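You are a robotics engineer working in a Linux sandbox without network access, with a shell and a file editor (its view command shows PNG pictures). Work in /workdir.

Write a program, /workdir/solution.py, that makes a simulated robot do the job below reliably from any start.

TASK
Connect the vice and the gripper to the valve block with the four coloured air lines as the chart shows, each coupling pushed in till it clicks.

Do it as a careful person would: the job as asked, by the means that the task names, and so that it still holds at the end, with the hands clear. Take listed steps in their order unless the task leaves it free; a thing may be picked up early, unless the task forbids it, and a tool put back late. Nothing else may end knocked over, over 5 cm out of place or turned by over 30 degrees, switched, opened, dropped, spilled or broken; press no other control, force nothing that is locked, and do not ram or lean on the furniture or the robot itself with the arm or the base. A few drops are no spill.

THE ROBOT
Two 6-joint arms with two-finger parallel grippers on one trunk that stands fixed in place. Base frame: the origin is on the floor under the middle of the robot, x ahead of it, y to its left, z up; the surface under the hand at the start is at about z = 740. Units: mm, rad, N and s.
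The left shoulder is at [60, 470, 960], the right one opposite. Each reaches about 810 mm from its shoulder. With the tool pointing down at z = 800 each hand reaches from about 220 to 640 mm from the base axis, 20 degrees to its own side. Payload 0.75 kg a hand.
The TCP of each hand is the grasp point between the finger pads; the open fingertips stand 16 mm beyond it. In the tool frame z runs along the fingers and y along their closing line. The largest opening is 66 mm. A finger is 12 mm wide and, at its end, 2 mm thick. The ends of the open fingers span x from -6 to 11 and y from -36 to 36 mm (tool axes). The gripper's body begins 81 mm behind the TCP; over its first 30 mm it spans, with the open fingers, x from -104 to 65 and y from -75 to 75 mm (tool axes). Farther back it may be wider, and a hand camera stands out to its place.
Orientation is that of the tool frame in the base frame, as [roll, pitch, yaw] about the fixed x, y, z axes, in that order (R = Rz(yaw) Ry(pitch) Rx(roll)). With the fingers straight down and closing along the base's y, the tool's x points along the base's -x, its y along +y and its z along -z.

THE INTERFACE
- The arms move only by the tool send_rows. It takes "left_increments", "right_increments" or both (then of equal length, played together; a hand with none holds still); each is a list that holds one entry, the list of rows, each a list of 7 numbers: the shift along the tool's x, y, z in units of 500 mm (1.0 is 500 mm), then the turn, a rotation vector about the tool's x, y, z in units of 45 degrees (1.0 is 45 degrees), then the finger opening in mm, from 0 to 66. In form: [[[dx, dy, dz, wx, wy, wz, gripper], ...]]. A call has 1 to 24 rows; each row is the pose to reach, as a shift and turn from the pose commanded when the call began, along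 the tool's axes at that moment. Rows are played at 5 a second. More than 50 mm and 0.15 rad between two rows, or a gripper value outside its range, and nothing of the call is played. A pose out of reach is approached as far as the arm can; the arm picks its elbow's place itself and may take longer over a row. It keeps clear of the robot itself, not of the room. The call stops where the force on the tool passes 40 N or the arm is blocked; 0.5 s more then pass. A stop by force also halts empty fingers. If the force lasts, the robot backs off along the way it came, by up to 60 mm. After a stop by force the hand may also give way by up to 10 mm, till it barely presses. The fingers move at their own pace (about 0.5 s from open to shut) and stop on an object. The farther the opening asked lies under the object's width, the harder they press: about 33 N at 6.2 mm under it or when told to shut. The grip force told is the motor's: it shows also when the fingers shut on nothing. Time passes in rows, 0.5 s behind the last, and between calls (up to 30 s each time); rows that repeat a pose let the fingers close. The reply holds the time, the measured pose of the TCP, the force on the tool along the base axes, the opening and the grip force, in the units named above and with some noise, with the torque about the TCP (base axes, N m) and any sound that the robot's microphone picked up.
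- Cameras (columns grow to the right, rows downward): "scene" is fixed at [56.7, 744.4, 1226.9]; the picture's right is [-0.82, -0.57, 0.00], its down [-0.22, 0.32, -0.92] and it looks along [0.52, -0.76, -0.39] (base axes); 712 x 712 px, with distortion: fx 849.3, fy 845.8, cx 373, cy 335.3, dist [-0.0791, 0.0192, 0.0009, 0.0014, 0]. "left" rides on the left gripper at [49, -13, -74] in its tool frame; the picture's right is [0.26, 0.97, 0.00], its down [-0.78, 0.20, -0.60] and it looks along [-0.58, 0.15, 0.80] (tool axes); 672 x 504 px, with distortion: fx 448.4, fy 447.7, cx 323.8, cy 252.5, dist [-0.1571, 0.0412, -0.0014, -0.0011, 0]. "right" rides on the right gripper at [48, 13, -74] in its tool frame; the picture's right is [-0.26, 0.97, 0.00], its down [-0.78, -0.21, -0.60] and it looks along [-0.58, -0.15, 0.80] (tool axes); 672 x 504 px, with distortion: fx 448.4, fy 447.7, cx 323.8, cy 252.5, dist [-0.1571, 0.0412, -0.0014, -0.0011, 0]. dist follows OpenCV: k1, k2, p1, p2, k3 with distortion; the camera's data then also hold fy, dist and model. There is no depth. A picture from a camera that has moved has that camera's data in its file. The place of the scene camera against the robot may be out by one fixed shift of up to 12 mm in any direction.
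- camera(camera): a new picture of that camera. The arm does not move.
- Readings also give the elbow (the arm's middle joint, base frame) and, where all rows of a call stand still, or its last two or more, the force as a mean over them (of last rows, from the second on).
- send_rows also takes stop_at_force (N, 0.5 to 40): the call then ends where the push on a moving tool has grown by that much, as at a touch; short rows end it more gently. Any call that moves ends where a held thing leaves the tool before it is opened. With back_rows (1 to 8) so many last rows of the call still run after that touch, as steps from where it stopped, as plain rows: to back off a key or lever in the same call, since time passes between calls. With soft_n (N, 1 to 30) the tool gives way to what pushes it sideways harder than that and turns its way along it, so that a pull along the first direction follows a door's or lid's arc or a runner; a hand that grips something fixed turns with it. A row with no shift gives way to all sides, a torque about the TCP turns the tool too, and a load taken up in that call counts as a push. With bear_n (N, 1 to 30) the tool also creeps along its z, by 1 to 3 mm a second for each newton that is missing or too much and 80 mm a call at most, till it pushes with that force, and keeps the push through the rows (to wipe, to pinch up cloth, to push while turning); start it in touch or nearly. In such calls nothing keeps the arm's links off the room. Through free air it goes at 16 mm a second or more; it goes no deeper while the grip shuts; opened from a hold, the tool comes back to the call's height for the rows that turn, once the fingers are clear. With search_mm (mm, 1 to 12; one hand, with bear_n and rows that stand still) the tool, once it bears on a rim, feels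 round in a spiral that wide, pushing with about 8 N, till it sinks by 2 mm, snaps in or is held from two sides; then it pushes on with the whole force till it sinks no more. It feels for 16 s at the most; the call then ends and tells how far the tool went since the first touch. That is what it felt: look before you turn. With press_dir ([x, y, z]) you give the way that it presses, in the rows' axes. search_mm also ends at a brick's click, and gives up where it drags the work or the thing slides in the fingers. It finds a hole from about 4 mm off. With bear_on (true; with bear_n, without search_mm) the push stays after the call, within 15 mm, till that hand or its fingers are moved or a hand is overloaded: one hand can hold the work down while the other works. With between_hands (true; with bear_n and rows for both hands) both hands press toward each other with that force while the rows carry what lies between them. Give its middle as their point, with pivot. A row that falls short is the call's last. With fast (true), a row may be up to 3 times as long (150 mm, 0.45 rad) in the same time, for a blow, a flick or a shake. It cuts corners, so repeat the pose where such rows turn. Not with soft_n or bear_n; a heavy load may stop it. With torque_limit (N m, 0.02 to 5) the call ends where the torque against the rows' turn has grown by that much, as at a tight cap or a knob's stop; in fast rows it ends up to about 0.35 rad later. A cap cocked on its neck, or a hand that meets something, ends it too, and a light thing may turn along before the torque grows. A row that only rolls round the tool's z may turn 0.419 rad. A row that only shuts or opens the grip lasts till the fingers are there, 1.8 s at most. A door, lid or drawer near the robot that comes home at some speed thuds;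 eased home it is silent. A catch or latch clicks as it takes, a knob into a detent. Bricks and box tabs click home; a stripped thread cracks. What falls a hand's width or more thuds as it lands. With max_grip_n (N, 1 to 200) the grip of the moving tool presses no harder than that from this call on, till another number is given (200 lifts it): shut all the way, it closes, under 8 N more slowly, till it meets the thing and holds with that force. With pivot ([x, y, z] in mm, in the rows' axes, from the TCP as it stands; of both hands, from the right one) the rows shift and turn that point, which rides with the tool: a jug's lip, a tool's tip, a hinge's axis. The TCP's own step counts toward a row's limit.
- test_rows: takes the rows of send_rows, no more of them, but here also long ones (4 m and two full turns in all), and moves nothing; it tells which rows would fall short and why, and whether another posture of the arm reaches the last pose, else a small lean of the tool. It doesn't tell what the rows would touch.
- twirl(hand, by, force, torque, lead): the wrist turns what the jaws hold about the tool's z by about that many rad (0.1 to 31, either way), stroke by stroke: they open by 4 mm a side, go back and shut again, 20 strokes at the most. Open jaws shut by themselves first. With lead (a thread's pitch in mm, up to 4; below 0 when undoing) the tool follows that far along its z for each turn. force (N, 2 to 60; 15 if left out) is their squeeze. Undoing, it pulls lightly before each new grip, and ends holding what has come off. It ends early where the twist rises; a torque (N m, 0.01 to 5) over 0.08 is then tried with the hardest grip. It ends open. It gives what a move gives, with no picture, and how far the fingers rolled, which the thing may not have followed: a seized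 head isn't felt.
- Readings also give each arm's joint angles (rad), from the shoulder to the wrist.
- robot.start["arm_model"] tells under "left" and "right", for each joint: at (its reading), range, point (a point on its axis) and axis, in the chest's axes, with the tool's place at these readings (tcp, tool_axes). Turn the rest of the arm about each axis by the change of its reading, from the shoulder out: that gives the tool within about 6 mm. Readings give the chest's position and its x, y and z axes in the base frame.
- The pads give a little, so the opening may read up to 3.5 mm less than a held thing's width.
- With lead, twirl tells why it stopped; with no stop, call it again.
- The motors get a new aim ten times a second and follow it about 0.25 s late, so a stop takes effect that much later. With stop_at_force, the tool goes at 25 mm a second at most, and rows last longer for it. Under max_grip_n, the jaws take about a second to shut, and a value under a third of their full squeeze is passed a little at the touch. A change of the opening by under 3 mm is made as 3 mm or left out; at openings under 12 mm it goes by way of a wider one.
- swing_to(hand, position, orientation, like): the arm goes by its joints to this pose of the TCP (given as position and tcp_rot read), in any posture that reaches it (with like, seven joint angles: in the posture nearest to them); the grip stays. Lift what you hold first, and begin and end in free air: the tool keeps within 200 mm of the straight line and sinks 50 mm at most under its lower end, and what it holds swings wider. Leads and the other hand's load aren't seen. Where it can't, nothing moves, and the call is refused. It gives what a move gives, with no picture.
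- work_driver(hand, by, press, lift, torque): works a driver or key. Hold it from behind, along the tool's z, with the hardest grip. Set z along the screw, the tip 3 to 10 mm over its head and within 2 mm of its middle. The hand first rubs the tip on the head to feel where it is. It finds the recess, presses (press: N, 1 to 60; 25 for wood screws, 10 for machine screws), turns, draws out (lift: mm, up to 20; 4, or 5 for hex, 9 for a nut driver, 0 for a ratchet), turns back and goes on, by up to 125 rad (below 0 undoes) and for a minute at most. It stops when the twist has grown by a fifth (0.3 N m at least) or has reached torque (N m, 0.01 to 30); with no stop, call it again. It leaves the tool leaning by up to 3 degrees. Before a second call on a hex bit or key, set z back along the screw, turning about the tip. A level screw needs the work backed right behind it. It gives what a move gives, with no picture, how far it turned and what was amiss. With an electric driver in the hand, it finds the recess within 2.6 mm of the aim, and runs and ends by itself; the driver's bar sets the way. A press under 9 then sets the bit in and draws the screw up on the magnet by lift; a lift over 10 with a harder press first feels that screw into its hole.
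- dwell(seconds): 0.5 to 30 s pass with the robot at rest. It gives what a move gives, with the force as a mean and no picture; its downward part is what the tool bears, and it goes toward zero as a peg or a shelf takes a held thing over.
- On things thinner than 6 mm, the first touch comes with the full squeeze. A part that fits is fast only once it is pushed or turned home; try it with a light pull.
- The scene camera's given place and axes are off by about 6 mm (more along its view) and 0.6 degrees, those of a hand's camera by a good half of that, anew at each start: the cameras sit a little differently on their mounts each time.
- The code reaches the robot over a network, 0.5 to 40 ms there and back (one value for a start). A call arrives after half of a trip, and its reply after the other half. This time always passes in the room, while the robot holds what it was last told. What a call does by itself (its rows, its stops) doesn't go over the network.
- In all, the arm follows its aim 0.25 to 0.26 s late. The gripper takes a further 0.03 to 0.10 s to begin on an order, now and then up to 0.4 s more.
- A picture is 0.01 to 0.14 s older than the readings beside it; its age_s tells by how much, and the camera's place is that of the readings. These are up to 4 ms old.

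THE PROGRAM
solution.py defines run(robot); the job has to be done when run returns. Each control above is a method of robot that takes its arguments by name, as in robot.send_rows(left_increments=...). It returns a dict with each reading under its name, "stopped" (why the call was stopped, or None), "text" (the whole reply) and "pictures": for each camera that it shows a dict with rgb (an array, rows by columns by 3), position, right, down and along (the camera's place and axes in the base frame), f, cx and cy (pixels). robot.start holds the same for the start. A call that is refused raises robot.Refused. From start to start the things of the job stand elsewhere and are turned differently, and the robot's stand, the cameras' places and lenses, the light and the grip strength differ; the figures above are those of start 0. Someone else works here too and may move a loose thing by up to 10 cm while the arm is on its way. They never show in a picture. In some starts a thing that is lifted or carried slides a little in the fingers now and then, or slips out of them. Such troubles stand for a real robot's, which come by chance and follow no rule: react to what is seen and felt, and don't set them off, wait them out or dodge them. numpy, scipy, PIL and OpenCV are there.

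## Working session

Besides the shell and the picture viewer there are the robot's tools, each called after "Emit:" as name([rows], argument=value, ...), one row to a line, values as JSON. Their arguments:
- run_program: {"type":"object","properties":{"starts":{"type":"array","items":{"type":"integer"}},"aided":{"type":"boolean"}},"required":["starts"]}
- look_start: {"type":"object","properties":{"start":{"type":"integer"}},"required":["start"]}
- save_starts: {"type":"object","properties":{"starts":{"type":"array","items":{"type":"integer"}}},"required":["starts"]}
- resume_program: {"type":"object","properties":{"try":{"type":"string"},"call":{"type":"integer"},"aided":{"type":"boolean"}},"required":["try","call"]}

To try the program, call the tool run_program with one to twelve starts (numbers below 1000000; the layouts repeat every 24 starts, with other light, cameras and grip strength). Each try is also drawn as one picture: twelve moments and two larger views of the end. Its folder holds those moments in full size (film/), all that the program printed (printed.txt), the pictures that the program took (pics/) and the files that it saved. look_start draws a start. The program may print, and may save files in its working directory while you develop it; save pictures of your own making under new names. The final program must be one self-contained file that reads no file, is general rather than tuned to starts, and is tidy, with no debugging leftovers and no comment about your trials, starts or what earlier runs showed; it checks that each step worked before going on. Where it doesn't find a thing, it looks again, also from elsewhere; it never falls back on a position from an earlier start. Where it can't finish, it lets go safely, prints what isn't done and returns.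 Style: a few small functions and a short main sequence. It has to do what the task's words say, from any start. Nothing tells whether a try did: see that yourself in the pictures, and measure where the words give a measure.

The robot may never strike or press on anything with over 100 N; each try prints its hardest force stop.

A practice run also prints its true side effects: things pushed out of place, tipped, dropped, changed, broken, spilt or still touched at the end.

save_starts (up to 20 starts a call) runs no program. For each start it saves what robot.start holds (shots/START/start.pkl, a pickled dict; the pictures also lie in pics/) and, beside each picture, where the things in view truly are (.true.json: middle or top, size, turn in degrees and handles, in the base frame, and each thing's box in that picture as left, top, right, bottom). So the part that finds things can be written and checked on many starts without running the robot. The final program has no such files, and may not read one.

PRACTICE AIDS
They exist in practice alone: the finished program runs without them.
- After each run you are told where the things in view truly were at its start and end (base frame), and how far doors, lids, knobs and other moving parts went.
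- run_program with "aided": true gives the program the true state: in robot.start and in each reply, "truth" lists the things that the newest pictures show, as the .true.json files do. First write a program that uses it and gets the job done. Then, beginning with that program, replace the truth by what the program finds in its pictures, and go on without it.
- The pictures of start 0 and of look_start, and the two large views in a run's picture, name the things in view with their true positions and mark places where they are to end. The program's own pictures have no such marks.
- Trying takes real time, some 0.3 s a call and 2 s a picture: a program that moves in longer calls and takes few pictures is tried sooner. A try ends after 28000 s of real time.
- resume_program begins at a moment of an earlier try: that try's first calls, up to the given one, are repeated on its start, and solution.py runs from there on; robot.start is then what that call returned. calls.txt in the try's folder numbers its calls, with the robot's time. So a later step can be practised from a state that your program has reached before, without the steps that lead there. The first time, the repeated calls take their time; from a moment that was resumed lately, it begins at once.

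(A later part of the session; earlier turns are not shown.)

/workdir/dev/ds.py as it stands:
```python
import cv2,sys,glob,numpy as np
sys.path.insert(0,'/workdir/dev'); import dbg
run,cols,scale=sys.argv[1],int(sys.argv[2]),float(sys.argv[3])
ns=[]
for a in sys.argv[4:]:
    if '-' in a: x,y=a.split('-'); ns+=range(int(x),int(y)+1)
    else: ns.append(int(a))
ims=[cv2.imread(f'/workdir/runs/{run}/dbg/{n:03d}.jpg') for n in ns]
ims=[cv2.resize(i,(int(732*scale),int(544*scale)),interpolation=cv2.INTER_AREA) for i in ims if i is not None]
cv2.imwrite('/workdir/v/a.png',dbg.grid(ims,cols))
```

View /workdir/runs/014_start0/film.png

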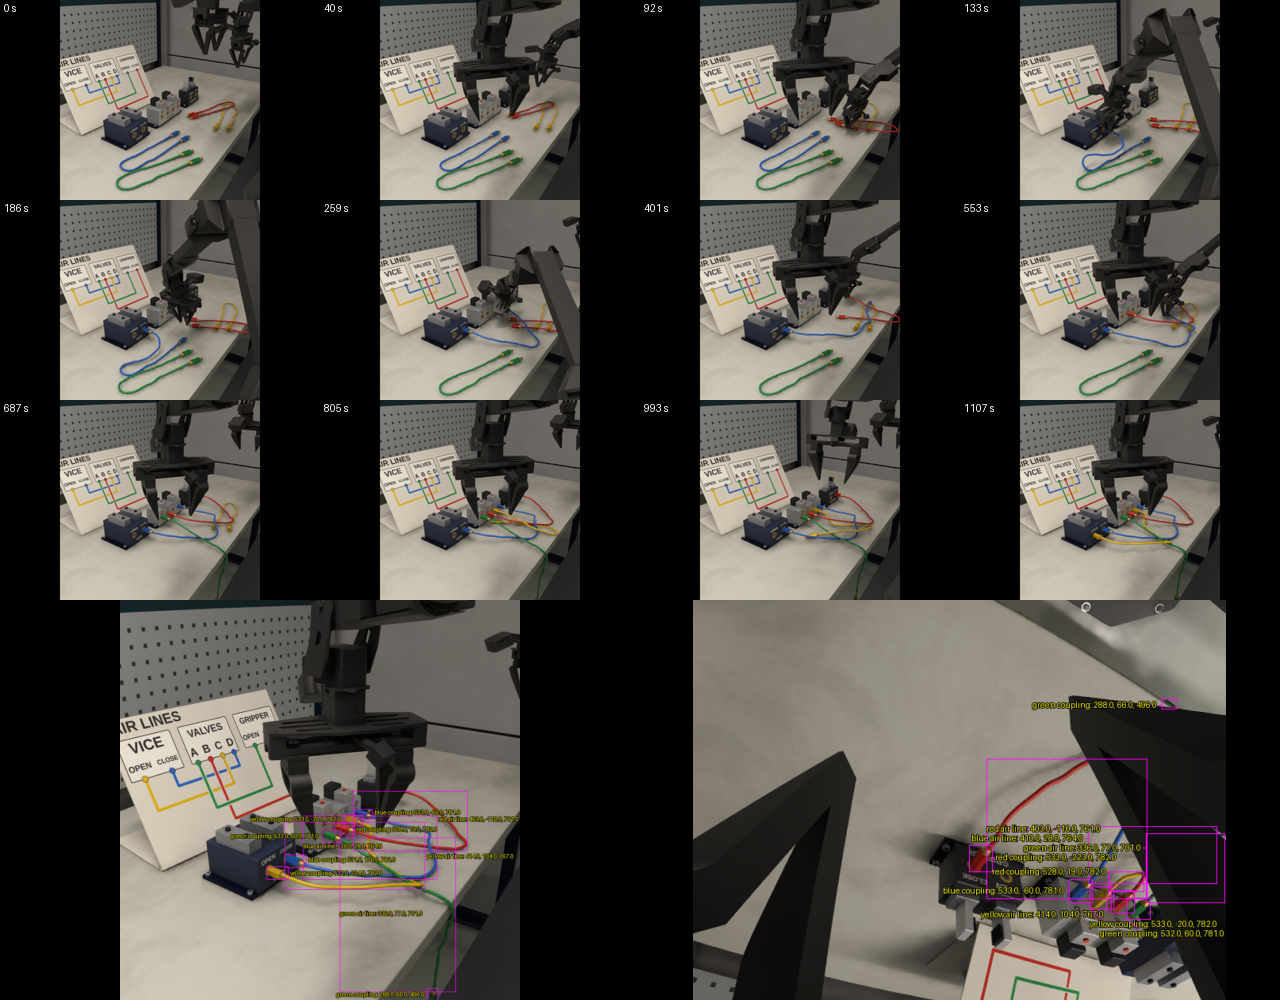

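```bash
cd /workdir/runs/014_start0; grep -n -E "WORK|PLUG|put" log.txt | cut -c1-150 | tail -22; sed -n '/^WORK left blue \[460/,/^WORK right red \[457/p' log.txt | cut -c1-230 | head -150
```

```text
410:WORK right blue [ 395.2 -203.1  747.5] hpr[-70.   0.   0.] [5]
420:put 0.31 [ 423.8 -120.   748.5] hpr[0. 0. 0.]
428:WORK right blue [ 423.3 -113.8  747.5] hpr[-40.   0.   0.] [5]
466:PLUG blue valve D True 12.98
471:WORK left green [365.  169.3 747.5] hpr[-110.    0.    0.] [2]
487:WORK left green [368.1 170.6 747.5] hpr[-110.    0.    0.] [2]
525:PLUG green valve A True 12.94
530:WORK right yellow [361.9 -39.7 747.5] hpr[98.  0.  0.] [4]
539:WORK right yellow [ 394.2 -211.8  747.5] hpr[110.   0.   0.] [4]
548:WORK right yellow [305.4 -63.1 747.5] hpr[100.   0.   0.] [4]
626:PLUG yellow valve C False 13.81
631:WORK right yellow [512.5   9.  747.5] hpr[30.  0.  0.] [4]
641:put 0.38 [ 423.8 -120.   748.5] hpr[0. 0. 0.]
648:WORK right yellow [532.    0.3 747.5] hpr[172.   0.   0.] [4]
655:WORK right yellow [506.6  -5.  747.5] hpr[36.  0.  0.] [4]
665:put 0.42 [ 423.8 -140.   748.5] hpr[0. 0. 0.]
673:WORK right yellow [ 452.8 -138.2  747.5] hpr[-20.   0.   0.] [4]
739:PLUG yellow valve C True 12.65
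744:WORK right yellow [ 389.7 -204.   747.5] hpr[-80.   0.   0.] []
755:put 1.14 [443.8  60.  748.5] hpr[30.  0.  0.]
763:WORK left yellow [458.7 109.8 747.5] hpr[42.  0.  0.] [0]
829:PLUG yellow vice OPEN True 11.81
WORK left blue [460.4  87.3 747.5] hpr[-100.    0.    0.] [1, 5]
    mv r t=107.4 [ 290. -380. 1010.] [40.  0. -0.] err [-1.5  1.1  0.1] 0.9 F[6.3 2.1 2.4] w66.0
    mv l t=110.6 [468. 132. 838.] [-100.    0.    8.] err [ 2.  -1.7  0. ] 0.4 F[ 2.4 -0.9  3.1] w66.0
  pic 21 lying [462.6  87.7 744.5] hpr[-101.5   -1.9   -1.8] 0.99
grip 0.0 0.0 True [-3.2  0.  12.7] hpr[180. -18. 180.] best plug 0.0
    mv l t=113.3 [465. 101. 777.] [-102.    0.   18.] err [-1.2  0.9 -0.3] 0.3 F[-7.2  5.4  2.2] w28.1
  pic 22 lying [463.2  88.2 746.8] hpr[-101.7   -1.4   -0.8] 0.98
    mv l t=114.6 [465.  98. 766.] [-102.    0.   18.] err [-0.2 -0.5  0.2] 0.1 F[-7.8  5.3  2.5] w28.1
    mv l t=115.7 [465.  95. 759.] [-102.    0.   18.] err [1.7 0.8 1.7] 0.2 F[-11.    9.1   7.4] w27.6
gripped 15.4 33.3 [-3.7 -1.6 15.7] hpr[-179.8  -18.   180. ]
    mv l t=119.4 [469. 103. 849.] [-101.    1.   18.] err [-1.1  0.7 -5.6] 0.2 F[-0.2 -0.2 -5.9] w15.4
    mv l t=125.5 [479. 179. 797.] [ 0. -0. 18.] err [-1.1 -1.4  2.9] 0.6 F[-7.1  5.8  1. ] w15.4
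  pic 23 held [-2.2  1.7 14.2] hpr[179.9 -16.1 176.7] 0.85
  pic 24 ring [ 1.2  1.2 -0.5] 0.85
    mv l t=127.3 [494. 177. 796.] [-0. -0. 16.] err [ 0.3 -1.2 -0.2] 0.3 F[-7.8  5.8  0.9] w15.4
tip [-19.7  -1.2  -0.1]
    mv l t=128.4 [503. 177. 796.] [-0. -0. 16.] err [-0.3  0.4 -0. ] 0.4 F[-7.5  6.1  1. ] w15.4
tip [-11.4   0.4  -0.2]
  pic 25 ring [-0.5 -0.3 -0.1] 0.86
    mv l t=129.6 [509. 177. 795.] [-0. -0. 16.] err [0.  0.6 0.6] 0.2 F[-8.   5.8  1.7] w15.4
tip [-5.   0.8  0.6]
    mv l t=130.7 [514. 177. 796.] [-0. -0. 16.] err [-0.3 -0.2 -0.1] 0.2 F[-8.6  5.8  1.7] w15.4
tip [-0.3  0.   0. ]
    mv l t=131.7 [517. 176. 796.] [-0. -0. 16.] err [-1.1 -0.  -0.3] 0.4 F[-10.6   6.3   3.6] w15.4
tip [ 1.9 -0.1 -0.3]
    mv l t=133.0 [517. 177. 795.] [-0.  0. 16.] err [0. 0. 0.] 0.0 F[-5.6  0.7  1.4] w15.4
tip 5 [3.6 0.1 0. ]
    mv l t=134.3 [518. 177. 795.] [-1.  0. 16.] err [0. 0. 0.] 0.0 F[-11.6   2.   -0.6] w15.4
tip 10 [4.7 0.  0.1]
    mv l t=135.6 [520. 177. 796.] [-1.  0. 17.] err [0. 0. 0.] 0.0 F[-15.8   2.3  -3. ] w15.4
tip 15 [7.  0.3 1.1]
    mv l t=136.9 [521. 177. 796.] [-1.  0. 17.] err [0. 0. 0.] 0.0 F[-25.2   6.6  -1.1] w15.4
tip 19 [7.9 0.4 1.1]
    mv l t=138.3 [522. 177. 796.] [-1.  0. 17.] err [0. 0. 0.] 0.0 F[-24.2   2.2  -1.2] w15.4
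tip 23 [8.5 0.2 1.3]
    mv l t=139.6 [524. 177. 797.] [-2.  0. 17.] err [0. 0. 0.] 0.0 F[-29.2   3.1  -2.3] w15.4
tip 27 [10.3  0.2  1.9]
    mv l t=140.9 [523. 177. 797.] [-1.  0. 17.] err [0. 0. 0.] 0.0 F[ 2.5 -2.1  0.2] w15.4
    mv l t=143.8 [512. 178. 840.] [-1.  0. 17.] err [ 2.4  0.1 -1.3] 0.4 F[10.  -6.1 -4.2] w28.3
  pic 26 plugged [ 7.4 -0.3 -0.5] 0.94
    mv l t=146.6 [490. 178. 791.] [-1.  0. 17.] err [-1.1 -0.3  1.6] 0.3 F[-5.5  4.6  2. ] w28.3
    mv l t=147.9 [498. 178. 791.] [-1.  0. 17.] err [-0.   1.   0.3] 0.4 F[-7.3  6.2  1.5] w28.3
regrip 7.1 [7.3 0.6 0.2]
    mv l t=150.6 [498. 179. 791.] [-1.  0. 17.] err [0. 0. 0.] 0.0 F[-12.4   3.3   4.2] w7.1
tip 8 [ 7.5  0.5 -0. ]
    mv l t=151.9 [499. 179. 791.] [-1.  0. 17.] err [0. 0. 0.] 0.0 F[-18.3   5.3   1.7] w7.4
tip 15 [ 8.   0.9 -0. ]
    mv l t=153.2 [500. 179. 791.] [-1. -0. 16.] err [0. 0. 0.] 0.0 F[-21.2   2.9   1.4] w7.4
tip 21 [8.8 0.7 0.2]
    mv l t=154.6 [500. 179. 791.] [-1. -0. 16.] err [0. 0. 0.] 0.0 F[-29.1   5.1  -1. ] w7.4
tip 26 [9.3 0.7 0.3]
    mv l t=155.9 [504. 179. 793.] [-1. -1. 17.] err [0. 0. 0.] 0.0 F[-31.9   3.   -1.2] w7.4 heard: snap
tip 31 [13.   0.8  2.4]
    mv l t=157.2 [503. 178. 793.] [-1. -1. 17.] err [0. 0. 0.] 0.0 F[-6.   4.5 -1. ] w7.1
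    mv l t=160.9 [490. 179. 836.] [-1. -0. 17.] err [ 0.  -0.3 -1.1] 0.6 F[ 8.1 -5.8 -4. ] w28.3
  pic 27 plugged [13.2 -0.3 -1.1] 0.92
PLUG blue vice CLOSE True 13.22
    mv l t=166.0 [ 324.  230. 1043.] [-82.   0. -10.] err [-0.2  1.1  2.5] 0.6 F[-0.1 -0.3 -5.6] w66.0
  pic 28 over [('red', [456.0, -45.0, 748.0], 20, 1.0), ('red', [425.0, -4.0, 748.0], 12, 1.0), ('yellow', [352.0, -44.0, 748.0], 98, 0.9), ('yellow', [308.0, -61.0, 748.0], 98, 0.86), ('green', [322.0, 190.0, 748.0], -118, 1.0), 
    mv r t=169.3 [ 324. -230. 1043.] [ 82.   0. -10.] err [ 0.3 -0.3 -3. ] 1.2 F[-4.6 -5.6 -4. ] w66.0
  pic 29 over [('red', [456.0, -45.0, 748.0], 20, 1.0), ('red', [425.0, -4.0, 748.0], 12, 1.0), ('yellow', [352.0, -44.0, 748.0], 98, 0.9), ('yellow', [308.0, -61.0, 748.0], 98, 0.86), ('green', [322.0, 190.0, 748.0], -118, 1.0), 
WORK left blue [405.3 102.4 747.5] hpr[-100.    0.    0.] [5]
    mv r t=172.5 [ 290. -380. 1010.] [40.  0. -0.] err [1.  0.6 0.8] 1.1 F[6.1 2.3 2.6] w66.0
    mv l t=175.4 [413. 147. 838.] [-100.    0.    8.] err [ 0.2 -2.2 -1.2] 0.5 F[ 0.9 -1.4  3.6] w66.0
  pic 30 lying [407.6 102.4 744.7] hpr[-101.9   -1.7   -2.3] 0.99
grip 0.0 0.0 True [-3.2  0.  12.7] hpr[180. -18. 180.] best plug 0.0
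    mv l t=178.2 [410. 116. 777.] [-102.    0.   18.] err [-1.7  1.4 -0.4] 0.4 F[-5.8  5.   3.2] w28.1
  pic 31 lying [408.2 102.3 746.1] hpr[-102.1   -1.6    0. ] 0.98
    mv l t=179.4 [410. 112. 766.] [-102.    0.   18.] err [ 1.4 -0.4  0.6] 0.2 F[-6.5  5.7  2.5] w28.1
    mv l t=180.5 [410. 109. 758.] [-102.    0.   18.] err [ 0.1 -0.7  2.1] 0.1 F[-0.4  2.9  9.8] w27.4
gripped 15.4 33.1 [-2.  -0.2 15.5] hpr[-180.   -17.9  179.9]
    mv l t=184.4 [412. 117. 849.] [-102.    0.   18.] err [ -0.9   2.2 -12.3] 0.4 F[-0.7  1.2 -1.2] w0.0 stopped in row 8 (left hand): the held thing left the tool; the commanded pose is now the measured one
    mv l t=187.2 [414. 131. 880.] [-102.   -0.   18.] err [-1.1 -0.3 -2.8] 0.4 F[ 0.9 -1.1 -5.5] w28.1
    mv l t=190.4 [ 324.  230. 1043.] [-82.   0. -10.] err [-0.8  1.7  1.1] 0.6 F[ 0.3  0.4 -4.7] w66.0
  pic 32 over [('red', [458.0, -45.0, 748.0], 20, 1.0), ('red', [425.0, -5.0, 748.0], 10, 1.0), ('yellow', [352.0, -44.0, 748.0], 96, 0.9), ('yellow', [308.0, -61.0, 748.0], 98, 0.86), ('green', [366.0, 169.0, 748.0], -110, 1.0), 
    mv r t=193.6 [ 324. -230. 1043.] [ 82.   0. -10.] err [ 1.5 -1.2 -5.7] 1.2 F[-4.9 -6.  -2.7] w66.0
  pic 33 over [('red', [458.0, -45.0, 748.0], 20, 1.0), ('red', [425.0, -5.0, 748.0], 10, 1.0), ('yellow', [352.0, -44.0, 748.0], 96, 0.9), ('yellow', [308.0, -61.0, 748.0], 98, 0.86), ('green', [366.0, 169.0, 748.0], -110, 1.0), 
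WORK left blue [414.1 112.6 747.5] hpr[-92.   0.   0.] [5]
    mv r t=196.8 [ 290. -380. 1010.] [40.  0. -0.] err [-1.3  1.7  1.4] 0.8 F[5.3 2.3 1.5] w66.0
    mv l t=199.7 [416. 158. 838.] [-92.   0.   8.] err [-0.9 -2.6 -0.1] 0.3 F[ 1.  -0.9  2.9] w66.0
  pic 34 lying [416.4 112.4 745.1] hpr[-95.2  -1.6  -2.3] 0.98
grip 0.0 0.0 True [-3.2 -0.  12.7] hpr[-180.  -18. -180.] best plug 0.0
    mv l t=202.7 [418. 126. 777.] [-95.   0.  18.] err [ 0.4  1.1 -0.7] 0.3 F[-6.1  3.8  3. ] w28.1
  pic 35 lying [416.8 112.3 746. ] hpr[-95.2  -1.6  -0.6] 0.98
    mv l t=203.9 [418. 122. 766.] [-95.   0.  18.] err [ 0.2  0.3 -0.1] 0.3 F[-5.9  5.5  3.7] w28.1
    mv l t=205.1 [417. 120. 758.] [-95.   0.  18.] err [0.6 0.7 2. ] 0.3 F[-7.   6.6  7.2] w27.6
gripped 15.4 32.8 [-3.3 -0.5 15.9] hpr[-179.9  -18.2  179.8]
    mv l t=208.7 [419. 126. 849.] [-95.   0.  18.] err [-1.6  0.3 -5.6] 0.4 F[ 0.7  0.3 -5.7] w15.4
    mv l t=215.8 [479. -51. 794.] [  0. -36.  18.] err [-0.4  0.5  1.8] 0.6 F[-9.4  9.9  2.7] w15.4
  pic 36 held [-2.2  1.3 14.9] hpr[-179.2  -16.6  179.5] 0.88
  pic 37 ring [ 2.  -0.  -0.9] 0.84
    mv l t=217.5 [494. -53. 794.] [  1. -36.  16.] err [-1.2 -0.9 -1. ] 0.5 F[-10.1  10.3   2.8] w15.0
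tip [-21.1  -1.   -0.8]
    mv l t=218.8 [503. -53. 794.] [  1. -36.  16.] err [ 1.3 -0.2 -0.4] 0.2 F[-11.2  11.6   2.5] w15.0
tip [-9.7 -0.1 -0.4]
  pic 38 ring [-0.7  0.1  0.1] 0.81
    mv l t=219.8 [509. -53. 794.] [  1. -36.  16.] err [-0.5 -0.1  0.6] 0.4 F[-11.2  10.6   2. ] w15.0
tip [-5.6 -0.1  0.3]
    mv l t=220.9 [514. -53. 794.] [  1. -36.  16.] err [-0.6 -0.1 -1. ] 0.2 F[-11.1  10.6   3.4] w15.0
tip [-0.6 -0.1 -1. ]
    mv l t=221.9 [517. -53. 794.] [  1. -36.  16.] err [-1.7 -1.1 -0.1] 0.4 F[-14.4  12.7   4.1] w15.0
tip [ 1.2 -1.3 -0.6]
    mv l t=223.2 [517. -53. 794.] [  1. -36.  16.] err [0. 0. 0.] 0.0 F[-10.5   5.6   0.7] w14.7
tip 5 [ 3.3 -0.7 -0.4]
    mv l t=224.5 [519. -53. 794.] [  1. -36.  16.] err [0. 0. 0.] 0.0 F[-11.4   1.7  -0.2] w13.3
tip 10 [ 5.  -0.1  0.3]
    mv l t=225.9 [521. -52. 795.] [  0. -36.  17.] err [0. 0. 0.] 0.0 F[-19.6   5.1  -1.1] w13.3
tip 15 [7.9 0.8 1.2]
    mv l t=227.4 [522. -52. 795.] [  0. -36.  17.] err [0. 0. 0.] 0.0 F[-7.4  6.9  1.3] w13.3 stopped in row 4 (left hand): the arm was blocked; the commanded pose is now the measured one
tip 19 [8.3 1.  1.4]
    mv l t=228.8 [522. -52. 795.] [  0. -36.  17.] err [0. 0. 0.] 0.0 F[-5.2  5.2 -0.5] w13.3
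    mv l t=232.4 [508. -27. 830.] [  0. -36.  17.] err [-1.3  0.  -6.3] 0.7 F[ 10.5 -10.7  -5.2] w28.3
  pic 39 plugged [ 7.9 -0.6 -0.6] 0.91
    mv l t=235.2 [491. -55. 789.] [  0. -36.  17.] err [2.4 1.7 5.2] 0.6 F[-10.1   9.7   2.1] w28.3
    mv l t=236.3 [499. -55. 789.] [  0. -36.  17.] err [-1.7 -0.9 -0.6] 0.1 F[-9.4  9.8  3.4] w28.3
regrip 6.7 [ 6.1 -1.3 -1. ]
    mv l t=238.9 [497. -57. 789.] [  0. -36.  16.] err [0. 0. 0.] 0.0 F[-19.4  12.3   4. ] w6.7
tip 8 [ 6.3 -2.1 -0.6]
    mv l t=240.3 [498. -57. 789.] [  1. -36.  16.] err [0. 0. 0.] 0.0 F[-20.6   7.1   2.1] w6.7
tip 15 [ 7.2 -2.1 -0.5]
    mv l t=241.6 [498. -58. 790.] [  1. -36.  15.] err [0. 0. 0.] 0.0 F[ 2.1 -3.2  1.5] w6.7 stopped in row 4 (left hand): the arm was blocked; the commanded pose is now the measured one
tip 21 [ 7.2 -2.9 -0.7]
    mv l t=243.0 [498. -58. 789.] [  1. -36.  16.] err [0. 0. 0.] 0.0 F[ 4.  -4.7  0. ] w6.4
    mv l t=246.7 [486. -32. 824.] [  1. -36.  16.] err [-0.7  0.9 -6.2] 0.3 F[ 10.9 -10.8  -4.9] w27.6
  pic 40 plugged [ 9.6 -0.6 -0.8] 0.86
    mv l t=248.9 [493. -55. 789.] [  1. -36.  16.] err [1.9 1.3 4.4] 0.5 F[-9.  10.5  2.9] w27.6
    mv l t=250.2 [501. -55. 789.] [  1. -36.  16.] err [-2.2 -2.5  0.2] 0.2 F[-8.5  7.7  2.3] w27.6
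regrip 7.4 [ 7.6 -2.5 -0.1]
    mv l t=252.8 [499. -57. 789.] [  1. -36.  15.] err [0. 0. 0.] 0.0 F[-5.1 -2.6  3.4] w7.4
tip 8 [ 7.8 -2.7 -0.3]
    mv l t=254.2 [499. -57. 789.] [  1. -36.  15.] err [0. 0. 0.] 0.0 F[-20.7   6.    2.6] w7.4
tip 15 [ 8.  -2.6 -0.1]
    mv l t=255.5 [500. -56. 788.] [  1. -36.  15.] err [0. 0. 0.] 0.0 F[-6.8  6.3  1.6] w7.4 stopped in row 4 (left hand): the arm was blocked; the commanded pose is now the measured one
tip 21 [ 8.6 -1.8 -1.1]
    mv l t=256.9 [500. -57. 789.] [  1. -36.  15.] err [0. 0. 0.] 0.0 F[-6.4  5.5  0.4] w7.4
    mv l t=260.1 [488. -31. 823.] [  1. -36.  15.] err [-1.5 -0.2 -4.1] 0.3 F[ 11.1 -10.5  -4.6] w28.3
  pic 41 plugged [ 8.6 -0.1 -0.2] 0.9
    mv l t=262.3 [492. -55. 789.] [  1. -36.  15.] err [1.6 0.7 2.5] 0.5 F[-9.  10.1  2.8] w28.3
    mv l t=263.5 [500. -55. 789.] [  1. -36.  15.] err [-0.8 -1.3  0.8] 0.2 F[-9.9 10.6  2.8] w28.3
regrip 7.4 [ 7.6 -2.   0.1]
    mv l t=266.1 [499. -56. 789.] [  1. -36.  14.] err [0. 0. 0.] 0.0 F[-14.6   4.9   3.1] w7.4
tip 8 [ 7.7 -2.3  0.1]
    mv l t=267.4 [499. -56. 790.] [  1. -37.  14.] err [0. 0. 0.] 0.0 F[-18.2   4.4   0.8] w7.4
tip 15 [ 7.8 -2.4  0.3]
    mv l t=268.8 [499. -56. 790.] [  1. -37.  14.] err [0. 0. 0.] 0.0 F[-6.6  5.4  1.6] w7.1 stopped in row 4 (left hand): the arm was blocked; the commanded pose is now the measured one
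tip 21 [ 8.  -1.9  0.2]
    mv l t=270.2 [499. -56. 790.] [  1. -37.  14.] err [0. 0. 0.] 0.0 F[-5.2  4.7  0.4] w7.1
PLUG blue valve D False 8.64
    mv l t=277.0 [ 324.  230. 1043.] [-82.   0. -10.] err [-2.4  1.5  0.2] 1.1 F[ 6.6 -6.   1.9] w65.8
  pic 42 over [('red', [425.0, -4.0, 748.0], 10, 1.0), ('red', [457.0, -44.0, 748.0], 20, 0.86), ('yellow', [352.0, -44.0, 748.0], 98, 0.89), ('yellow', [308.0, -61.0, 748.0], 100, 0.85), ('green', [365.0, 170.0, 748.0], -110, 1.0
```

```bash
cd /workdir/runs; grep -h -B3 -A1 "blocked" 014_start0/log.txt 014_start1/log.txt | cut -c1-175 | grep -v "^--" | grep -E "blocked|^tip" | head -90; ls 014_start0; head -c 1500 014_start0/calls.txt
```

```text
tip 10 [ 5.  -0.1  0.3]
tip 15 [7.9 0.8 1.2]
    mv l t=227.4 [522. -52. 795.] [  0. -36.  17.] err [0. 0. 0.] 0.0 F[-7.4  6.9  1.3] w13.3 stopped in row 4 (left hand): the arm was blocked; the commanded pose is now the 
tip 19 [8.3 1.  1.4]
tip 8 [ 6.3 -2.1 -0.6]
tip 15 [ 7.2 -2.1 -0.5]
    mv l t=241.6 [498. -58. 790.] [  1. -36.  15.] err [0. 0. 0.] 0.0 F[ 2.1 -3.2  1.5] w6.7 stopped in row 4 (left hand): the arm was blocked; the commanded pose is now the m
tip 21 [ 7.2 -2.9 -0.7]
tip 8 [ 7.8 -2.7 -0.3]
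tip 15 [ 8.  -2.6 -0.1]
    mv l t=255.5 [500. -56. 788.] [  1. -36.  15.] err [0. 0. 0.] 0.0 F[-6.8  6.3  1.6] w7.4 stopped in row 4 (left hand): the arm was blocked; the commanded pose is now the m
tip 21 [ 8.6 -1.8 -1.1]
tip 8 [ 7.7 -2.3  0.1]
tip 15 [ 7.8 -2.4  0.3]
    mv l t=268.8 [499. -56. 790.] [  1. -37.  14.] err [0. 0. 0.] 0.0 F[-6.6  5.4  1.6] w7.1 stopped in row 4 (left hand): the arm was blocked; the commanded pose is now the m
tip 21 [ 8.  -1.9  0.2]
tip 15 [ 7.5 -1.5 -0. ]
tip 19 [ 8.8 -1.6  0.1]
    mv r t=473.6 [522.  13. 794.] [-1. 24. 18.] err [0. 0. 0.] 0.0 F[-0.4 -0.8  1.1] w15.4 stopped in row 4 (right hand): the arm was blocked; the commanded pose is now the me
tip 23 [ 8.6 -1.   0.7]
tip 8 [ 8.3  0.1 -0.5]
tip 15 [ 9.6  0.3 -0.3]
    mv r t=487.3 [501.  16. 791.] [-1. 24. 17.] err [0. 0. 0.] 0.0 F[-2.  -3.1  0.4] w8.1 stopped in row 4 (right hand): the arm was blocked; the commanded pose is now the mea
tip 21 [10.1  0.7 -0.3]
tip 8 [10.4  1.7 -1.6]
tip 15 [10.6  1.4 -1.8]
    mv r t=500.6 [502.  17. 790.] [-1. 24. 16.] err [0. 0. 0.] 0.0 F[-2.2 -1.3 -0.5] w8.5 stopped in row 4 (right hand): the arm was blocked; the commanded pose is now the mea
tip 21 [11.   1.6 -1.4]
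tip 8 [ 9.7  0.5 -0. ]
tip 15 [10.1  0.4 -0.5]
    mv r t=513.9 [502.  16. 791.] [-1. 24. 16.] err [0. 0. 0.] 0.0 F[-1.  -1.9  0.4] w8.3 stopped in row 4 (right hand): the arm was blocked; the commanded pose is now the mea
tip 21 [10.4  0.7 -0.1]
tip 15 [ 9.9 -0.5 -1.2]
tip 19 [10.3 -0.6 -1.3]
    mv r t=748.7 [524. -24. 794.] [-1. 11. 13.] err [0. 0. 0.] 0.0 F[-9.5 -9.1  0.7] w15.4 stopped in row 4 (right hand): the arm was blocked; the commanded pose is now the me
tip 23 [10.4 -0.3 -0.9]
tip 15 [10.5  0.8 -1.3]
tip 21 [10.9  0.6 -1.6]
    mv r t=763.3 [502. -21. 791.] [-1. 11. 12.] err [0. 0. 0.] 0.0 F[-1.3 -2.   2. ] w8.5 stopped in row 4 (right hand): the arm was blocked; the commanded pose is now the mea
tip 26 [10.4  1.2 -1. ]
tip 15 [ 6.9 -0.6 -2.4]
tip 21 [ 7.9 -0.2 -3. ]
    mv r t=777.8 [500. -23. 789.] [-1. 11. 11.] err [0. 0. 0.] 0.0 F[1.8 3.  2. ] w7.1 stopped in row 4 (right hand): the arm was blocked; the commanded pose is now the measur
tip 26 [ 8.1 -0.1 -1.9]
tip 15 [13.2 -0.   0.2]
tip 21 [13.6 -0.1  0.2]
    mv r t=792.0 [506. -23. 792.] [-1. 10. 10.] err [0. 0. 0.] 0.0 F[1.9 2.9 1.7] w9.4 stopped in row 3 (right hand): the arm was blocked; the commanded pose is now the measur
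tip 26 [13.8  0.5  0.6]
tip 15 [ 8.4 -1.3 -0.6]
tip 19 [ 9.1 -1.5 -0.2]
    mv r t=911.7 [521. -25. 790.] [ 1. 24. 21.] err [0. 0. 0.] 0.0 F[-2.5 -2.7  1.4] w13.3 stopped in row 4 (right hand): the arm was blocked; the commanded pose is now the me
tip 23 [ 9.7 -0.8 -0.1]
tip 15 [12.5  0.2 -2.1]
tip 21 [13.  -0.6 -2.3]
    mv r t=926.1 [504. -24. 789.] [ 1. 23. 20.] err [0. 0. 0.] 0.0 F[-2.3 -1.2  0.4] w9.2 stopped in row 4 (right hand): the arm was blocked; the commanded pose is now the mea
tip 26 [13.  -0.1 -1.9]
tip 15 [ 9.   0.2 -2.4]
tip 21 [ 9.8  0.5 -2.6]
    mv r t=940.3 [504. -25. 790.] [ 0. 23. 19.] err [0. 0. 0.] 0.0 F[0.5 0.6 0.1] w7.8 heard: snap stopped in row 3 (right hand): the arm was blocked; the commanded pose is no
tip 26 [13.6 -1.5 -1.1]
tip 15 [ 7.6 -0.9  0.8]
tip 19 [ 8.3 -0.7  0.9]
    mv r t=187.0 [520.  15. 795.] [ 1. 24. 17.] err [0. 0. 0.] 0.0 F[-5.  -5.5  1.2] w15.3 stopped in row 4 (right hand): the arm was blocked; the commanded pose is now the me
tip 23 [ 8.5 -0.1  1.3]
tip 8 [ 5.7  2.5 -0.1]
tip 15 [ 6.   2.1 -0.3]
    mv r t=200.1 [496.  20. 791.] [ 0. 24. 16.] err [0. 0. 0.] 0.0 F[-3.6 -3.3  1.1] w7.7 stopped in row 4 (right hand): the arm was blocked; the commanded pose is now the mea
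tip 21 [ 6.5  1.9 -0.1]
tip 8 [ 6.6  1.1 -1.1]
tip 15 [ 7.2  0.8 -1.2]
    mv r t=213.2 [498.  18. 790.] [-0. 25. 16.] err [0. 0. 0.] 0.0 F[-2.8 -2.8  0.4] w8.0 stopped in row 4 (right hand): the arm was blocked; the commanded pose is now the mea
tip 21 [ 8.2  0.6 -0.6]
tip 8 [11.8  1.6 -2.5]
tip 15 [11.9  1.4 -1.9]
    mv r t=226.6 [502.  17. 790.] [ 1. 24. 15.] err [0. 0. 0.] 0.0 F[-3.6 -4.2  0.7] w12.1 stopped in row 4 (right hand): the arm was blocked; the commanded pose is now the me
tip 21 [12.   0.9 -0.9]
tip 15 [8.1 1.  1.2]
tip 19 [9.1 1.  1.6]
    mv l t=333.1 [518. -51. 794.] [  1. -37.  18.] err [0. 0. 0.] 0.0 F[-5.4  4.5  1.1] w15.3 stopped in row 3 (left hand): the arm was blocked; the commanded pose is now the 
tip 23 [9.  0.7 1.9]
tip 8 [ 6.2 -1.4 -2.2]
tip 15 [ 7.1 -0.7 -1.9]
    mv l t=346.7 [498. -54. 788.] [  0. -37.  16.] err [0. 0. 0.] 0.0 F[ 3.6 -5.  -0.3] w7.2 stopped in row 4 (left hand): the arm was blocked; the commanded pose is now the m
tip 21 [ 7.5 -0.3 -2.5]
tip 8 [ 7.8 -2.4 -0.8]
tip 15 [ 8.4 -0.9 -1.1]
    mv l t=359.8 [499. -54. 790.] [  0. -37.  15.] err [0. 0. 0.] 0.0 F[-3.6  4.1  1.4] w7.7 stopped in row 4 (left hand): the arm was blocked; the commanded pose is now the m
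tip 21 [ 8.7 -0.6 -1.3]
tip 8 [ 9.2 -1.2 -0.2]
tip 15 [ 9.3 -1.  -0.3]
calls.txt
dbg
film
film.png
log.txt
pics
printed.txt
solution.py
1 1.8 s send_rows
2 1.8 s camera
3 4.7 s send_rows
4 5.8 s send_rows
5 5.8 s camera
6 8.6 s send_rows
7 12.6 s send_rows
8 12.6 s camera
9 15.2 s send_rows
10 15.2 s camera
11 18.0 s send_rows
12 18.0 s camera
13 22.1 s send_rows
14 22.1 s camera
15 25.7 s send_rows
16 25.7 s camera
17 29.3 s send_rows
18 29.3 s camera
19 33.6 s send_rows
20 37.4 s send_rows
21 37.4 s camera
22 40.0 s send_rows
23 40.1 s camera
24 43.1 s send_rows
25 43.1 s camera
26 47.3 s send_rows
27 47.4 s camera
28 51.2 s send_rows
29 51.2 s camera
30 55.0 s send_rows
31 55.0 s camera
32 59.5 s send_rows
33 61.7 s send_rows
34 61.7 s camera
35 64.4 s send_rows
36 67.5 s send_rows
37 67.6 s camera
38 70.8 s send_rows
39 70.8 s camera
40 74.0 s send_rows
41 77.2 s send_rows
42 77.2 s camera
43 80.0 s send_rows
44 81.1 s send_rows
45 82.2 s send_rows
46 83.6 s send_rows
47 85.9 s send_rows
48 89.3 s send_rows
49 91.6 s send_rows
50 93.8 s send_rows
51 95.4 s send_rows
52 98.3 s send_rows
53 98.3 s camera
54 104.1 s send_rows
55 104.1 s camera
56 107.4 s send_rows
57 110.6 s send_rows
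58 110.6 s camera
59 113.3 s send_rows
60 113.3 s camera
61 114.6 s send_rows
62 115.7 s send_rows
63 117.0 s send_rows
64 119.4 s send_rows
65 122.5 s send_rows
66 125.5 s send_rows
67 125.6 s camera
68 127.3 s send_rows
69 128.4 s send_rows
70 128.4 s camera
71 129.6 s send_rows
72 130.7 s send_rows
73 131.7 s send_rows
74 133.0 s send_rows
75 134.3 s send_rows
76 135.6 s send_rows
77 136.9 s send_rows
78 138.3 s send_rows
79
```

```bash
cd /workdir/runs; sed -n '/^WORK right red \[450/,/^PLUG red valve B/p' 014_start0/log.txt | cut -c1-200 | tail -52;  sed -n '548,626p' 014_start0/log.txt | cut -c1-200 | tail -56
```

```text
    mv r t=466.1 [513.  14. 793.] [-0. 24. 19.] err [ 0.8 -0.7 -0.2] 0.6 F[-10.1 -10.7   1.7] w15.4
tip [ 0.8 -0.5 -0.3]
    mv r t=467.1 [516.  14. 794.] [-0. 24. 19.] err [-0.6 -0.1 -0.4] 0.5 F[-8.9 -7.3  2. ] w15.4
tip [ 2.4 -0.4 -0.6]
    mv r t=468.4 [517.  14. 793.] [-1. 24. 18.] err [0. 0. 0.] 0.0 F[-15.1  -9.6   1. ] w15.4
tip 5 [ 3.7 -0.6 -0.5]
    mv r t=469.7 [518.  13. 793.] [-1. 24. 18.] err [0. 0. 0.] 0.0 F[-18.8  -9.4   0.1] w15.4
tip 10 [ 4.4 -0.8 -0.7]
    mv r t=471.0 [521.  13. 794.] [-1. 24. 19.] err [0. 0. 0.] 0.0 F[-14.8  -3.5  -0.8] w15.4
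tip 15 [ 7.5 -1.5 -0. ]
    mv r t=472.3 [522.  13. 794.] [-1. 24. 19.] err [0. 0. 0.] 0.0 F[-20.4  -2.8   1.1] w15.4
tip 19 [ 8.8 -1.6  0.1]
    mv r t=473.6 [522.  13. 794.] [-1. 24. 18.] err [0. 0. 0.] 0.0 F[-0.4 -0.8  1.1] w15.4 stopped in row 4 (right hand): the arm was blocked; the commanded pose is now the measured one
tip 23 [ 8.6 -1.   0.7]
    mv r t=474.9 [522.  13. 794.] [-1. 24. 18.] err [0. 0. 0.] 0.0 F[-2.2 -0.5  0.8] w15.4
    mv r t=477.8 [507.  -4. 831.] [-1. 24. 18.] err [-1.5 -1.  -7.2] 0.3 F[10.6 13.1 -4.2] w28.3
  pic 73 plugged [ 8.3  0.2 -1.3] 0.87
    mv r t=480.4 [491.  16. 790.] [-1. 24. 18.] err [0.6 0.1 4.7] 0.5 F[-10.   -8.9   2.6] w28.3
    mv r t=481.7 [499.  16. 790.] [-1. 24. 18.] err [-0.3 -0.1 -0. ] 0.2 F[-6.3 -8.   2.9] w28.3
regrip 8.1 [ 7.9  0.2 -0.2]
    mv r t=484.4 [499.  16. 790.] [-1. 24. 18.] err [0. 0. 0.] 0.0 F[-10.5  -2.3   2. ] w8.1
tip 8 [ 8.3  0.1 -0.5]
    mv r t=485.7 [500.  16. 791.] [-1. 24. 18.] err [0. 0. 0.] 0.0 F[-22.5  -9.2   3.1] w8.1
tip 15 [ 9.6  0.3 -0.3]
    mv r t=487.3 [501.  16. 791.] [-1. 24. 17.] err [0. 0. 0.] 0.0 F[-2.  -3.1  0.4] w8.1 stopped in row 4 (right hand): the arm was blocked; the commanded pose is now the measured one
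tip 21 [10.1  0.7 -0.3]
    mv r t=488.6 [501.  16. 791.] [-1. 24. 17.] err [0. 0. 0.] 0.0 F[-2.1 -2.4  0.2] w8.1
    mv r t=491.5 [487.  -2. 830.] [-1. 24. 17.] err [-0.8 -0.3 -5.9] 0.6 F[ 9.5 10.6 -4.4] w28.1
  pic 74 plugged [12.1 -1.1  3.3] 0.46
    mv r t=493.7 [495.  16. 790.] [-1. 24. 17.] err [ 0.6 -2.4  3.3] 0.4 F[-9.5 -9.9  1.6] w28.1
    mv r t=495.1 [503.  16. 790.] [-1. 24. 17.] err [-1.4  1.6  0.2] 0.1 F[-10.2 -10.3   3. ] w28.1
regrip 8.5 [10.1  1.6 -1.1]
    mv r t=497.7 [501.  17. 789.] [-1. 24. 17.] err [0. 0. 0.] 0.0 F[-6.8  1.5  2.7] w8.5
tip 8 [10.4  1.7 -1.6]
    mv r t=499.0 [502.  17. 789.] [-1. 24. 16.] err [0. 0. 0.] 0.0 F[-25.4 -12.2   2.7] w8.3
tip 15 [10.6  1.4 -1.8]
    mv r t=500.6 [502.  17. 790.] [-1. 24. 16.] err [0. 0. 0.] 0.0 F[-2.2 -1.3 -0.5] w8.5 stopped in row 4 (right hand): the arm was blocked; the commanded pose is now the measured one
tip 21 [11.   1.6 -1.4]
    mv r t=501.9 [502.  17. 790.] [-1. 24. 16.] err [0. 0. 0.] 0.0 F[-2.2 -1.2  1.2] w8.5
    mv r t=504.8 [489.  -0. 829.] [-1. 23. 16.] err [-3.  -1.4 -6.7] 0.6 F[11.1 11.4 -4.1] w28.3
  pic 75 plugged [11.7 -1.9  2.6] 0.45
    mv r t=507.0 [495.  16. 790.] [-1. 24. 16.] err [ 3.9 -0.4  4.7] 0.5 F[ -9.8 -10.8   2.7] w28.3
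    mv r t=508.1 [503.  16. 790.] [-1. 24. 16.] err [-1.5  0.7  1.3] 0.2 F[ -9.7 -10.8   2.7] w28.3
regrip 8.3 [9.6 0.8 0.2]
    mv r t=510.8 [501.  16. 791.] [-1. 24. 16.] err [0. 0. 0.] 0.0 F[-13.2  -4.8   2. ] w8.3
tip 8 [ 9.7  0.5 -0. ]
    mv r t=512.1 [501.  16. 790.] [-1. 24. 16.] err [0. 0. 0.] 0.0 F[-20.6  -7.6   2.7] w8.3
tip 15 [10.1  0.4 -0.5]
    mv r t=513.9 [502.  16. 791.] [-1. 24. 16.] err [0. 0. 0.] 0.0 F[-1.  -1.9  0.4] w8.3 stopped in row 4 (right hand): the arm was blocked; the commanded pose is now the measured one
tip 21 [10.4  0.7 -0.1]
    mv r t=515.2 [502.  16. 791.] [-1. 24. 16.] err [0. 0. 0.] 0.0 F[-1.9 -1.4 -0.3] w8.3
PLUG red valve B False 11.68
    mv r t=742.0 [517. -24. 794.] [-1. 12. 14.] err [-0.3  0.6 -1. ] 0.1 F[-11.4 -10.9   1.5] w15.4
tip [ 2.7  0.2 -0.9]
    mv r t=743.3 [518. -24. 793.] [-1. 12. 14.] err [0. 0. 0.] 0.0 F[-16.3 -12.2   0.9] w15.4
tip 5 [ 4.4 -0.2 -0.9]
    mv r t=744.6 [522. -24. 793.] [-1. 12. 14.] err [0. 0. 0.] 0.0 F[-19.5  -9.8  -0.5] w15.4
tip 10 [ 7.8 -0.5 -1.2]
    mv r t=745.9 [524. -24. 793.] [-1. 12. 14.] err [0. 0. 0.] 0.0 F[-9.   5.   1.2] w15.4
tip 15 [ 9.9 -0.5 -1.2]
    mv r t=747.2 [524. -25. 793.] [-1. 12. 13.] err [0. 0. 0.] 0.0 F[-32.3 -14.7   1.8] w15.4
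tip 19 [10.3 -0.6 -1.3]
    mv r t=748.7 [524. -24. 794.] [-1. 11. 13.] err [0. 0. 0.] 0.0 F[-9.5 -9.1  0.7] w15.4 stopped in row 4 (right hand): the arm was blocked; the commanded pose is now the measured one
tip 23 [10.4 -0.3 -0.9]
    mv r t=750.0 [524. -24. 794.] [-1. 11. 13.] err [0. 0. 0.] 0.0 F[-4.5 -4.8  0.3] w15.4
    mv r t=752.9 [514. -32. 834.] [-1. 11. 13.] err [-0.  -2.5 -7.1] 0.6 F[12.7 11.1 -3.9] w28.3
  pic 112 plugged [11.3 -0.2  1.2] 0.56
    mv r t=755.5 [495. -23. 791.] [-1. 11. 13.] err [0.4 1.4 5.3] 0.7 F[-9.7 -9.   2.2] w28.3
    mv r t=756.9 [503. -23. 791.] [-1. 11. 13.] err [-0.8  0.9 -0.1] 0.4 F[-10.5  -9.3   2.1] w28.3
regrip 8.5 [10.1  1.3 -0.9]
    mv r t=759.5 [502. -22. 790.] [-1. 11. 12.] err [0. 0. 0.] 0.0 F[-16.3  -8.5   1.2] w8.5
tip 8 [10.2  0.9 -1. ]
    mv r t=760.8 [502. -22. 790.] [-1. 11. 12.] err [0. 0. 0.] 0.0 F[-17.1  -4.2   3.3] w8.5
tip 15 [10.5  0.8 -1.3]
    mv r t=762.2 [502. -22. 790.] [-2. 11. 12.] err [0. 0. 0.] 0.0 F[-15.7   4.4   2.9] w8.5
tip 21 [10.9  0.6 -1.6]
    mv r t=763.3 [502. -21. 791.] [-1. 11. 12.] err [0. 0. 0.] 0.0 F[-1.3 -2.   2. ] w8.5 stopped in row 4 (right hand): the arm was blocked; the commanded pose is now the measured one
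tip 26 [10.4  1.2 -1. ]
    mv r t=764.6 [502. -21. 791.] [-1. 11. 12.] err [0. 0. 0.] 0.0 F[-1.9 -0.8  0.9] w8.5
    mv r t=767.5 [493. -30. 834.] [-1. 11. 12.] err [-0.2 -2.4 -6.3] 0.4 F[12.3 12.6 -4. ] w28.3
  pic 113 plugged [7.3 0.  1. ] 0.77
    mv r t=769.9 [491. -23. 791.] [-1. 11. 12.] err [0.7 1.1 5.3] 0.6 F[-6.4 -7.9  2.2] w28.3
    mv r t=771.2 [499. -23. 791.] [-1. 11. 12.] err [-0.7 -0.7 -1.3] 0.3 F[-10.7 -10.8   1.9] w28.3
regrip 7.1 [ 6.6 -0.1 -1.9]
    mv r t=773.9 [498. -23. 789.] [-2. 11. 11.] err [0. 0. 0.] 0.0 F[-5.2  3.2  3.8] w7.1
tip 8 [ 6.8 -0.2 -2.3]
    mv r t=775.2 [499. -23. 789.] [-1. 10. 11.] err [0. 0. 0.] 0.0 F[-16.7  -2.6   1. ] w7.1
tip 15 [ 6.9 -0.6 -2.4]
    mv r t=776.6 [500. -23. 788.] [-1. 11. 11.] err [0. 0. 0.] 0.0 F[-12.5   6.7   1.7] w7.1
tip 21 [ 7.9 -0.2 -3. ]
    mv r t=777.8 [500. -23. 789.] [-1. 11. 11.] err [0. 0. 0.] 0.0 F[1.8 3.  2. ] w7.1 stopped in row 4 (right hand): the arm was blocked; the commanded pose is now the measured one
tip 26 [ 8.1 -0.1 -1.9]
    mv r t=779.1 [500. -23. 789.] [-1. 11. 11.] err [0. 0. 0.] 0.0 F[6.9 6.5 2.3] w7.1
    mv r t=782.0 [491. -31. 832.] [-1. 11. 11.] err [-0.4 -2.1 -6.8] 0.5 F[12.8 12.5 -2.9] w28.1
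  pic 114 plugged [13.8  0.9  1.4] 0.67
    mv r t=784.2 [497. -23. 791.] [-1. 11. 11.] err [-0.7  1.7  4.7] 0.5 F[ -9.5 -10.8   2.2] w28.1
    mv r t=785.6 [505. -23. 791.] [-1. 11. 11.] err [-1.6 -0.   1.1] 0.3 F[-10.6 -11.2   1.6] w28.1
regrip 9.4 [12.4  0.4  1. ]
    mv r t=788.3 [504. -23. 792.] [-1. 10. 11.] err [0. 0. 0.] 0.0 F[-6.4  2.2  3.7] w9.4
tip 8 [12.7  0.2  0.7]
    mv r t=789.6 [505. -23. 791.] [-1. 10. 10.] err [0. 0. 0.] 0.0 F[-27.  -12.    2.6] w9.4
tip 15 [13.2 -0.   0.2]
    mv r t=790.9 [505. -23. 791.] [-1. 10. 10.] err [0. 0. 0.] 0.0 F[-28.5  -9.8  -0.9] w9.4
tip 21 [13.6 -0.1  0.2]
    mv r t=792.0 [506. -23. 792.] [-1. 10. 10.] err [0. 0. 0.] 0.0 F[1.9 2.9 1.7] w9.4 stopped in row 3 (right hand): the arm was blocked; the commanded pose is now the measured one
tip 26 [13.8  0.5  0.6]
    mv r t=793.3 [506. -23. 792.] [-1. 10. 10.] err [0. 0. 0.] 0.0 F[3.4 3.3 1.8] w9.4
PLUG yellow valve C False 13.81
```

```bash
cd /workdir/runs; grep -E "pic [0-9]+ over|^WORK|^PLUG|^put" 014_start0/log.txt | cut -c1-60 | tr '\n' ';' | sed 's/over \[[^;]*//g' | cut -c1-3500; ls 014_start0/film
```

```text
  pic 16 ;  pic 17 ;WORK right red [489.1 -79.8 747.5] hpr[70.  0.  0.] [7, 3];put 0.29 [423.8 -20.  748.5] hpr[0. 0. 0.];  pic 19 ;  pic 20 ;WORK left blue [460.4  87.3 747.5] hpr[-100.    0.    0.] [1;PLUG blue vice CLOSE True 13.22;  pic 28 ;  pic 29 ;WORK left blue [405.3 102.4 747.5] hpr[-100.    0.    0.] [5;  pic 32 ;  pic 33 ;WORK left blue [414.1 112.6 747.5] hpr[-92.   0.   0.] [5];PLUG blue valve D False 8.64;  pic 42 ;  pic 43 ;WORK right red [457.  -43.7 747.5] hpr[20.  0.  0.] [7, 3];  pic 45 ;  pic 46 ;WORK right red [456.2 -43.2 747.5] hpr[20.  0.  0.] [7, 3];  pic 48 ;  pic 49 ;WORK right red [426.8  -2.9 747.5] hpr[10.  0.  0.] [7, 3];put 0.2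 [ 443.8 -180.   748.5] hpr[0. 0. 0.];  pic 53 ;  pic 54 ;WORK right red [ 426.3 -120.7  747.5] hpr[-40.   0.   0.] [7;  pic 57 ;  pic 58 ;WORK right red [ 427.  -120.   747.5] hpr[-40.   0.   0.] [7;PLUG red gripper CLOSE True 13.99;  pic 66 ;  pic 67 ;WORK right red [450.6 -75.3 747.5] hpr[32.  0.  0.] [3];PLUG red valve B False 11.68;  pic 76 ;  pic 77 ;WORK right blue [ 395.2 -203.1  747.5] hpr[-70.   0.   0.] [;put 0.31 [ 423.8 -120.   748.5] hpr[0. 0. 0.];  pic 79 ;  pic 80 ;WORK right blue [ 423.3 -113.8  747.5] hpr[-40.   0.   0.] [;PLUG blue valve D True 12.98;  pic 87 ;  pic 88 ;WORK left green [365.  169.3 747.5] hpr[-110.    0.    0.] [;  pic 91 ;  pic 92 ;WORK left green [368.1 170.6 747.5] hpr[-110.    0.    0.] [;PLUG green valve A True 12.94;  pic 99 ;  pic 100 ;WORK right yellow [361.9 -39.7 747.5] hpr[98.  0.  0.] [4];  pic 102 ;  pic 103 ;WORK right yellow [ 394.2 -211.8  747.5] hpr[110.   0.   0.];  pic 105 ;  pic 106 ;WORK right yellow [305.4 -63.1 747.5] hpr[100.   0.   0.] [4;PLUG yellow valve C False 13.81;  pic 115 ;  pic 116 ;WORK right yellow [512.5   9.  747.5] hpr[30.  0.  0.] [4];put 0.38 [ 423.8 -120.   748.5] hpr[0. 0. 0.];  pic 118 ;  pic 119 ;WORK right yellow [532.    0.3 747.5] hpr[172.   0.   0.] [4;  pic 120 ;  pic 121 ;WORK right yellow [506.6  -5.  747.5] hpr[36.  0.  0.] [4];put 0.42 [ 423.8 -140.   748.5] hpr[0. 0. 0.];  pic 123 ;  pic 124 ;WORK right yellow [ 452.8 -138.2  747.5] hpr[-20.   0.   0.];PLUG yellow valve C True 12.65;  pic 133 ;  pic 134 ;WORK right yellow [ 389.7 -204.   747.5] hpr[-80.   0.   0.];put 1.14 [443.8  60.  748.5] hpr[30.  0.  0.];  pic 137 ;  pic 138 ;WORK left yellow [458.7 109.8 747.5] hpr[42.  0.  0.] [0];PLUG yellow vice OPEN True 11.81;  pic 147 ;  pic 148 ;  pic 149 ;  pic 150 ;  pic 151 ;  pic 152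 ;  pic 153 ;  pic 154 ;
00_0s.png
01_40s.png
02_92s.png
03_133s.png
04_186s.png
05_259s.png
06_401s.png
07_553s.png
08_687s.png
09_805s.png
10_993s.png
11_1107s.png
```

```bash
cd /workdir; python3 dev/ds.py 014_start0 4 0.6 16 19 28 42 53 66 76 87 99 115 133 147
```

```text
(no output)
```

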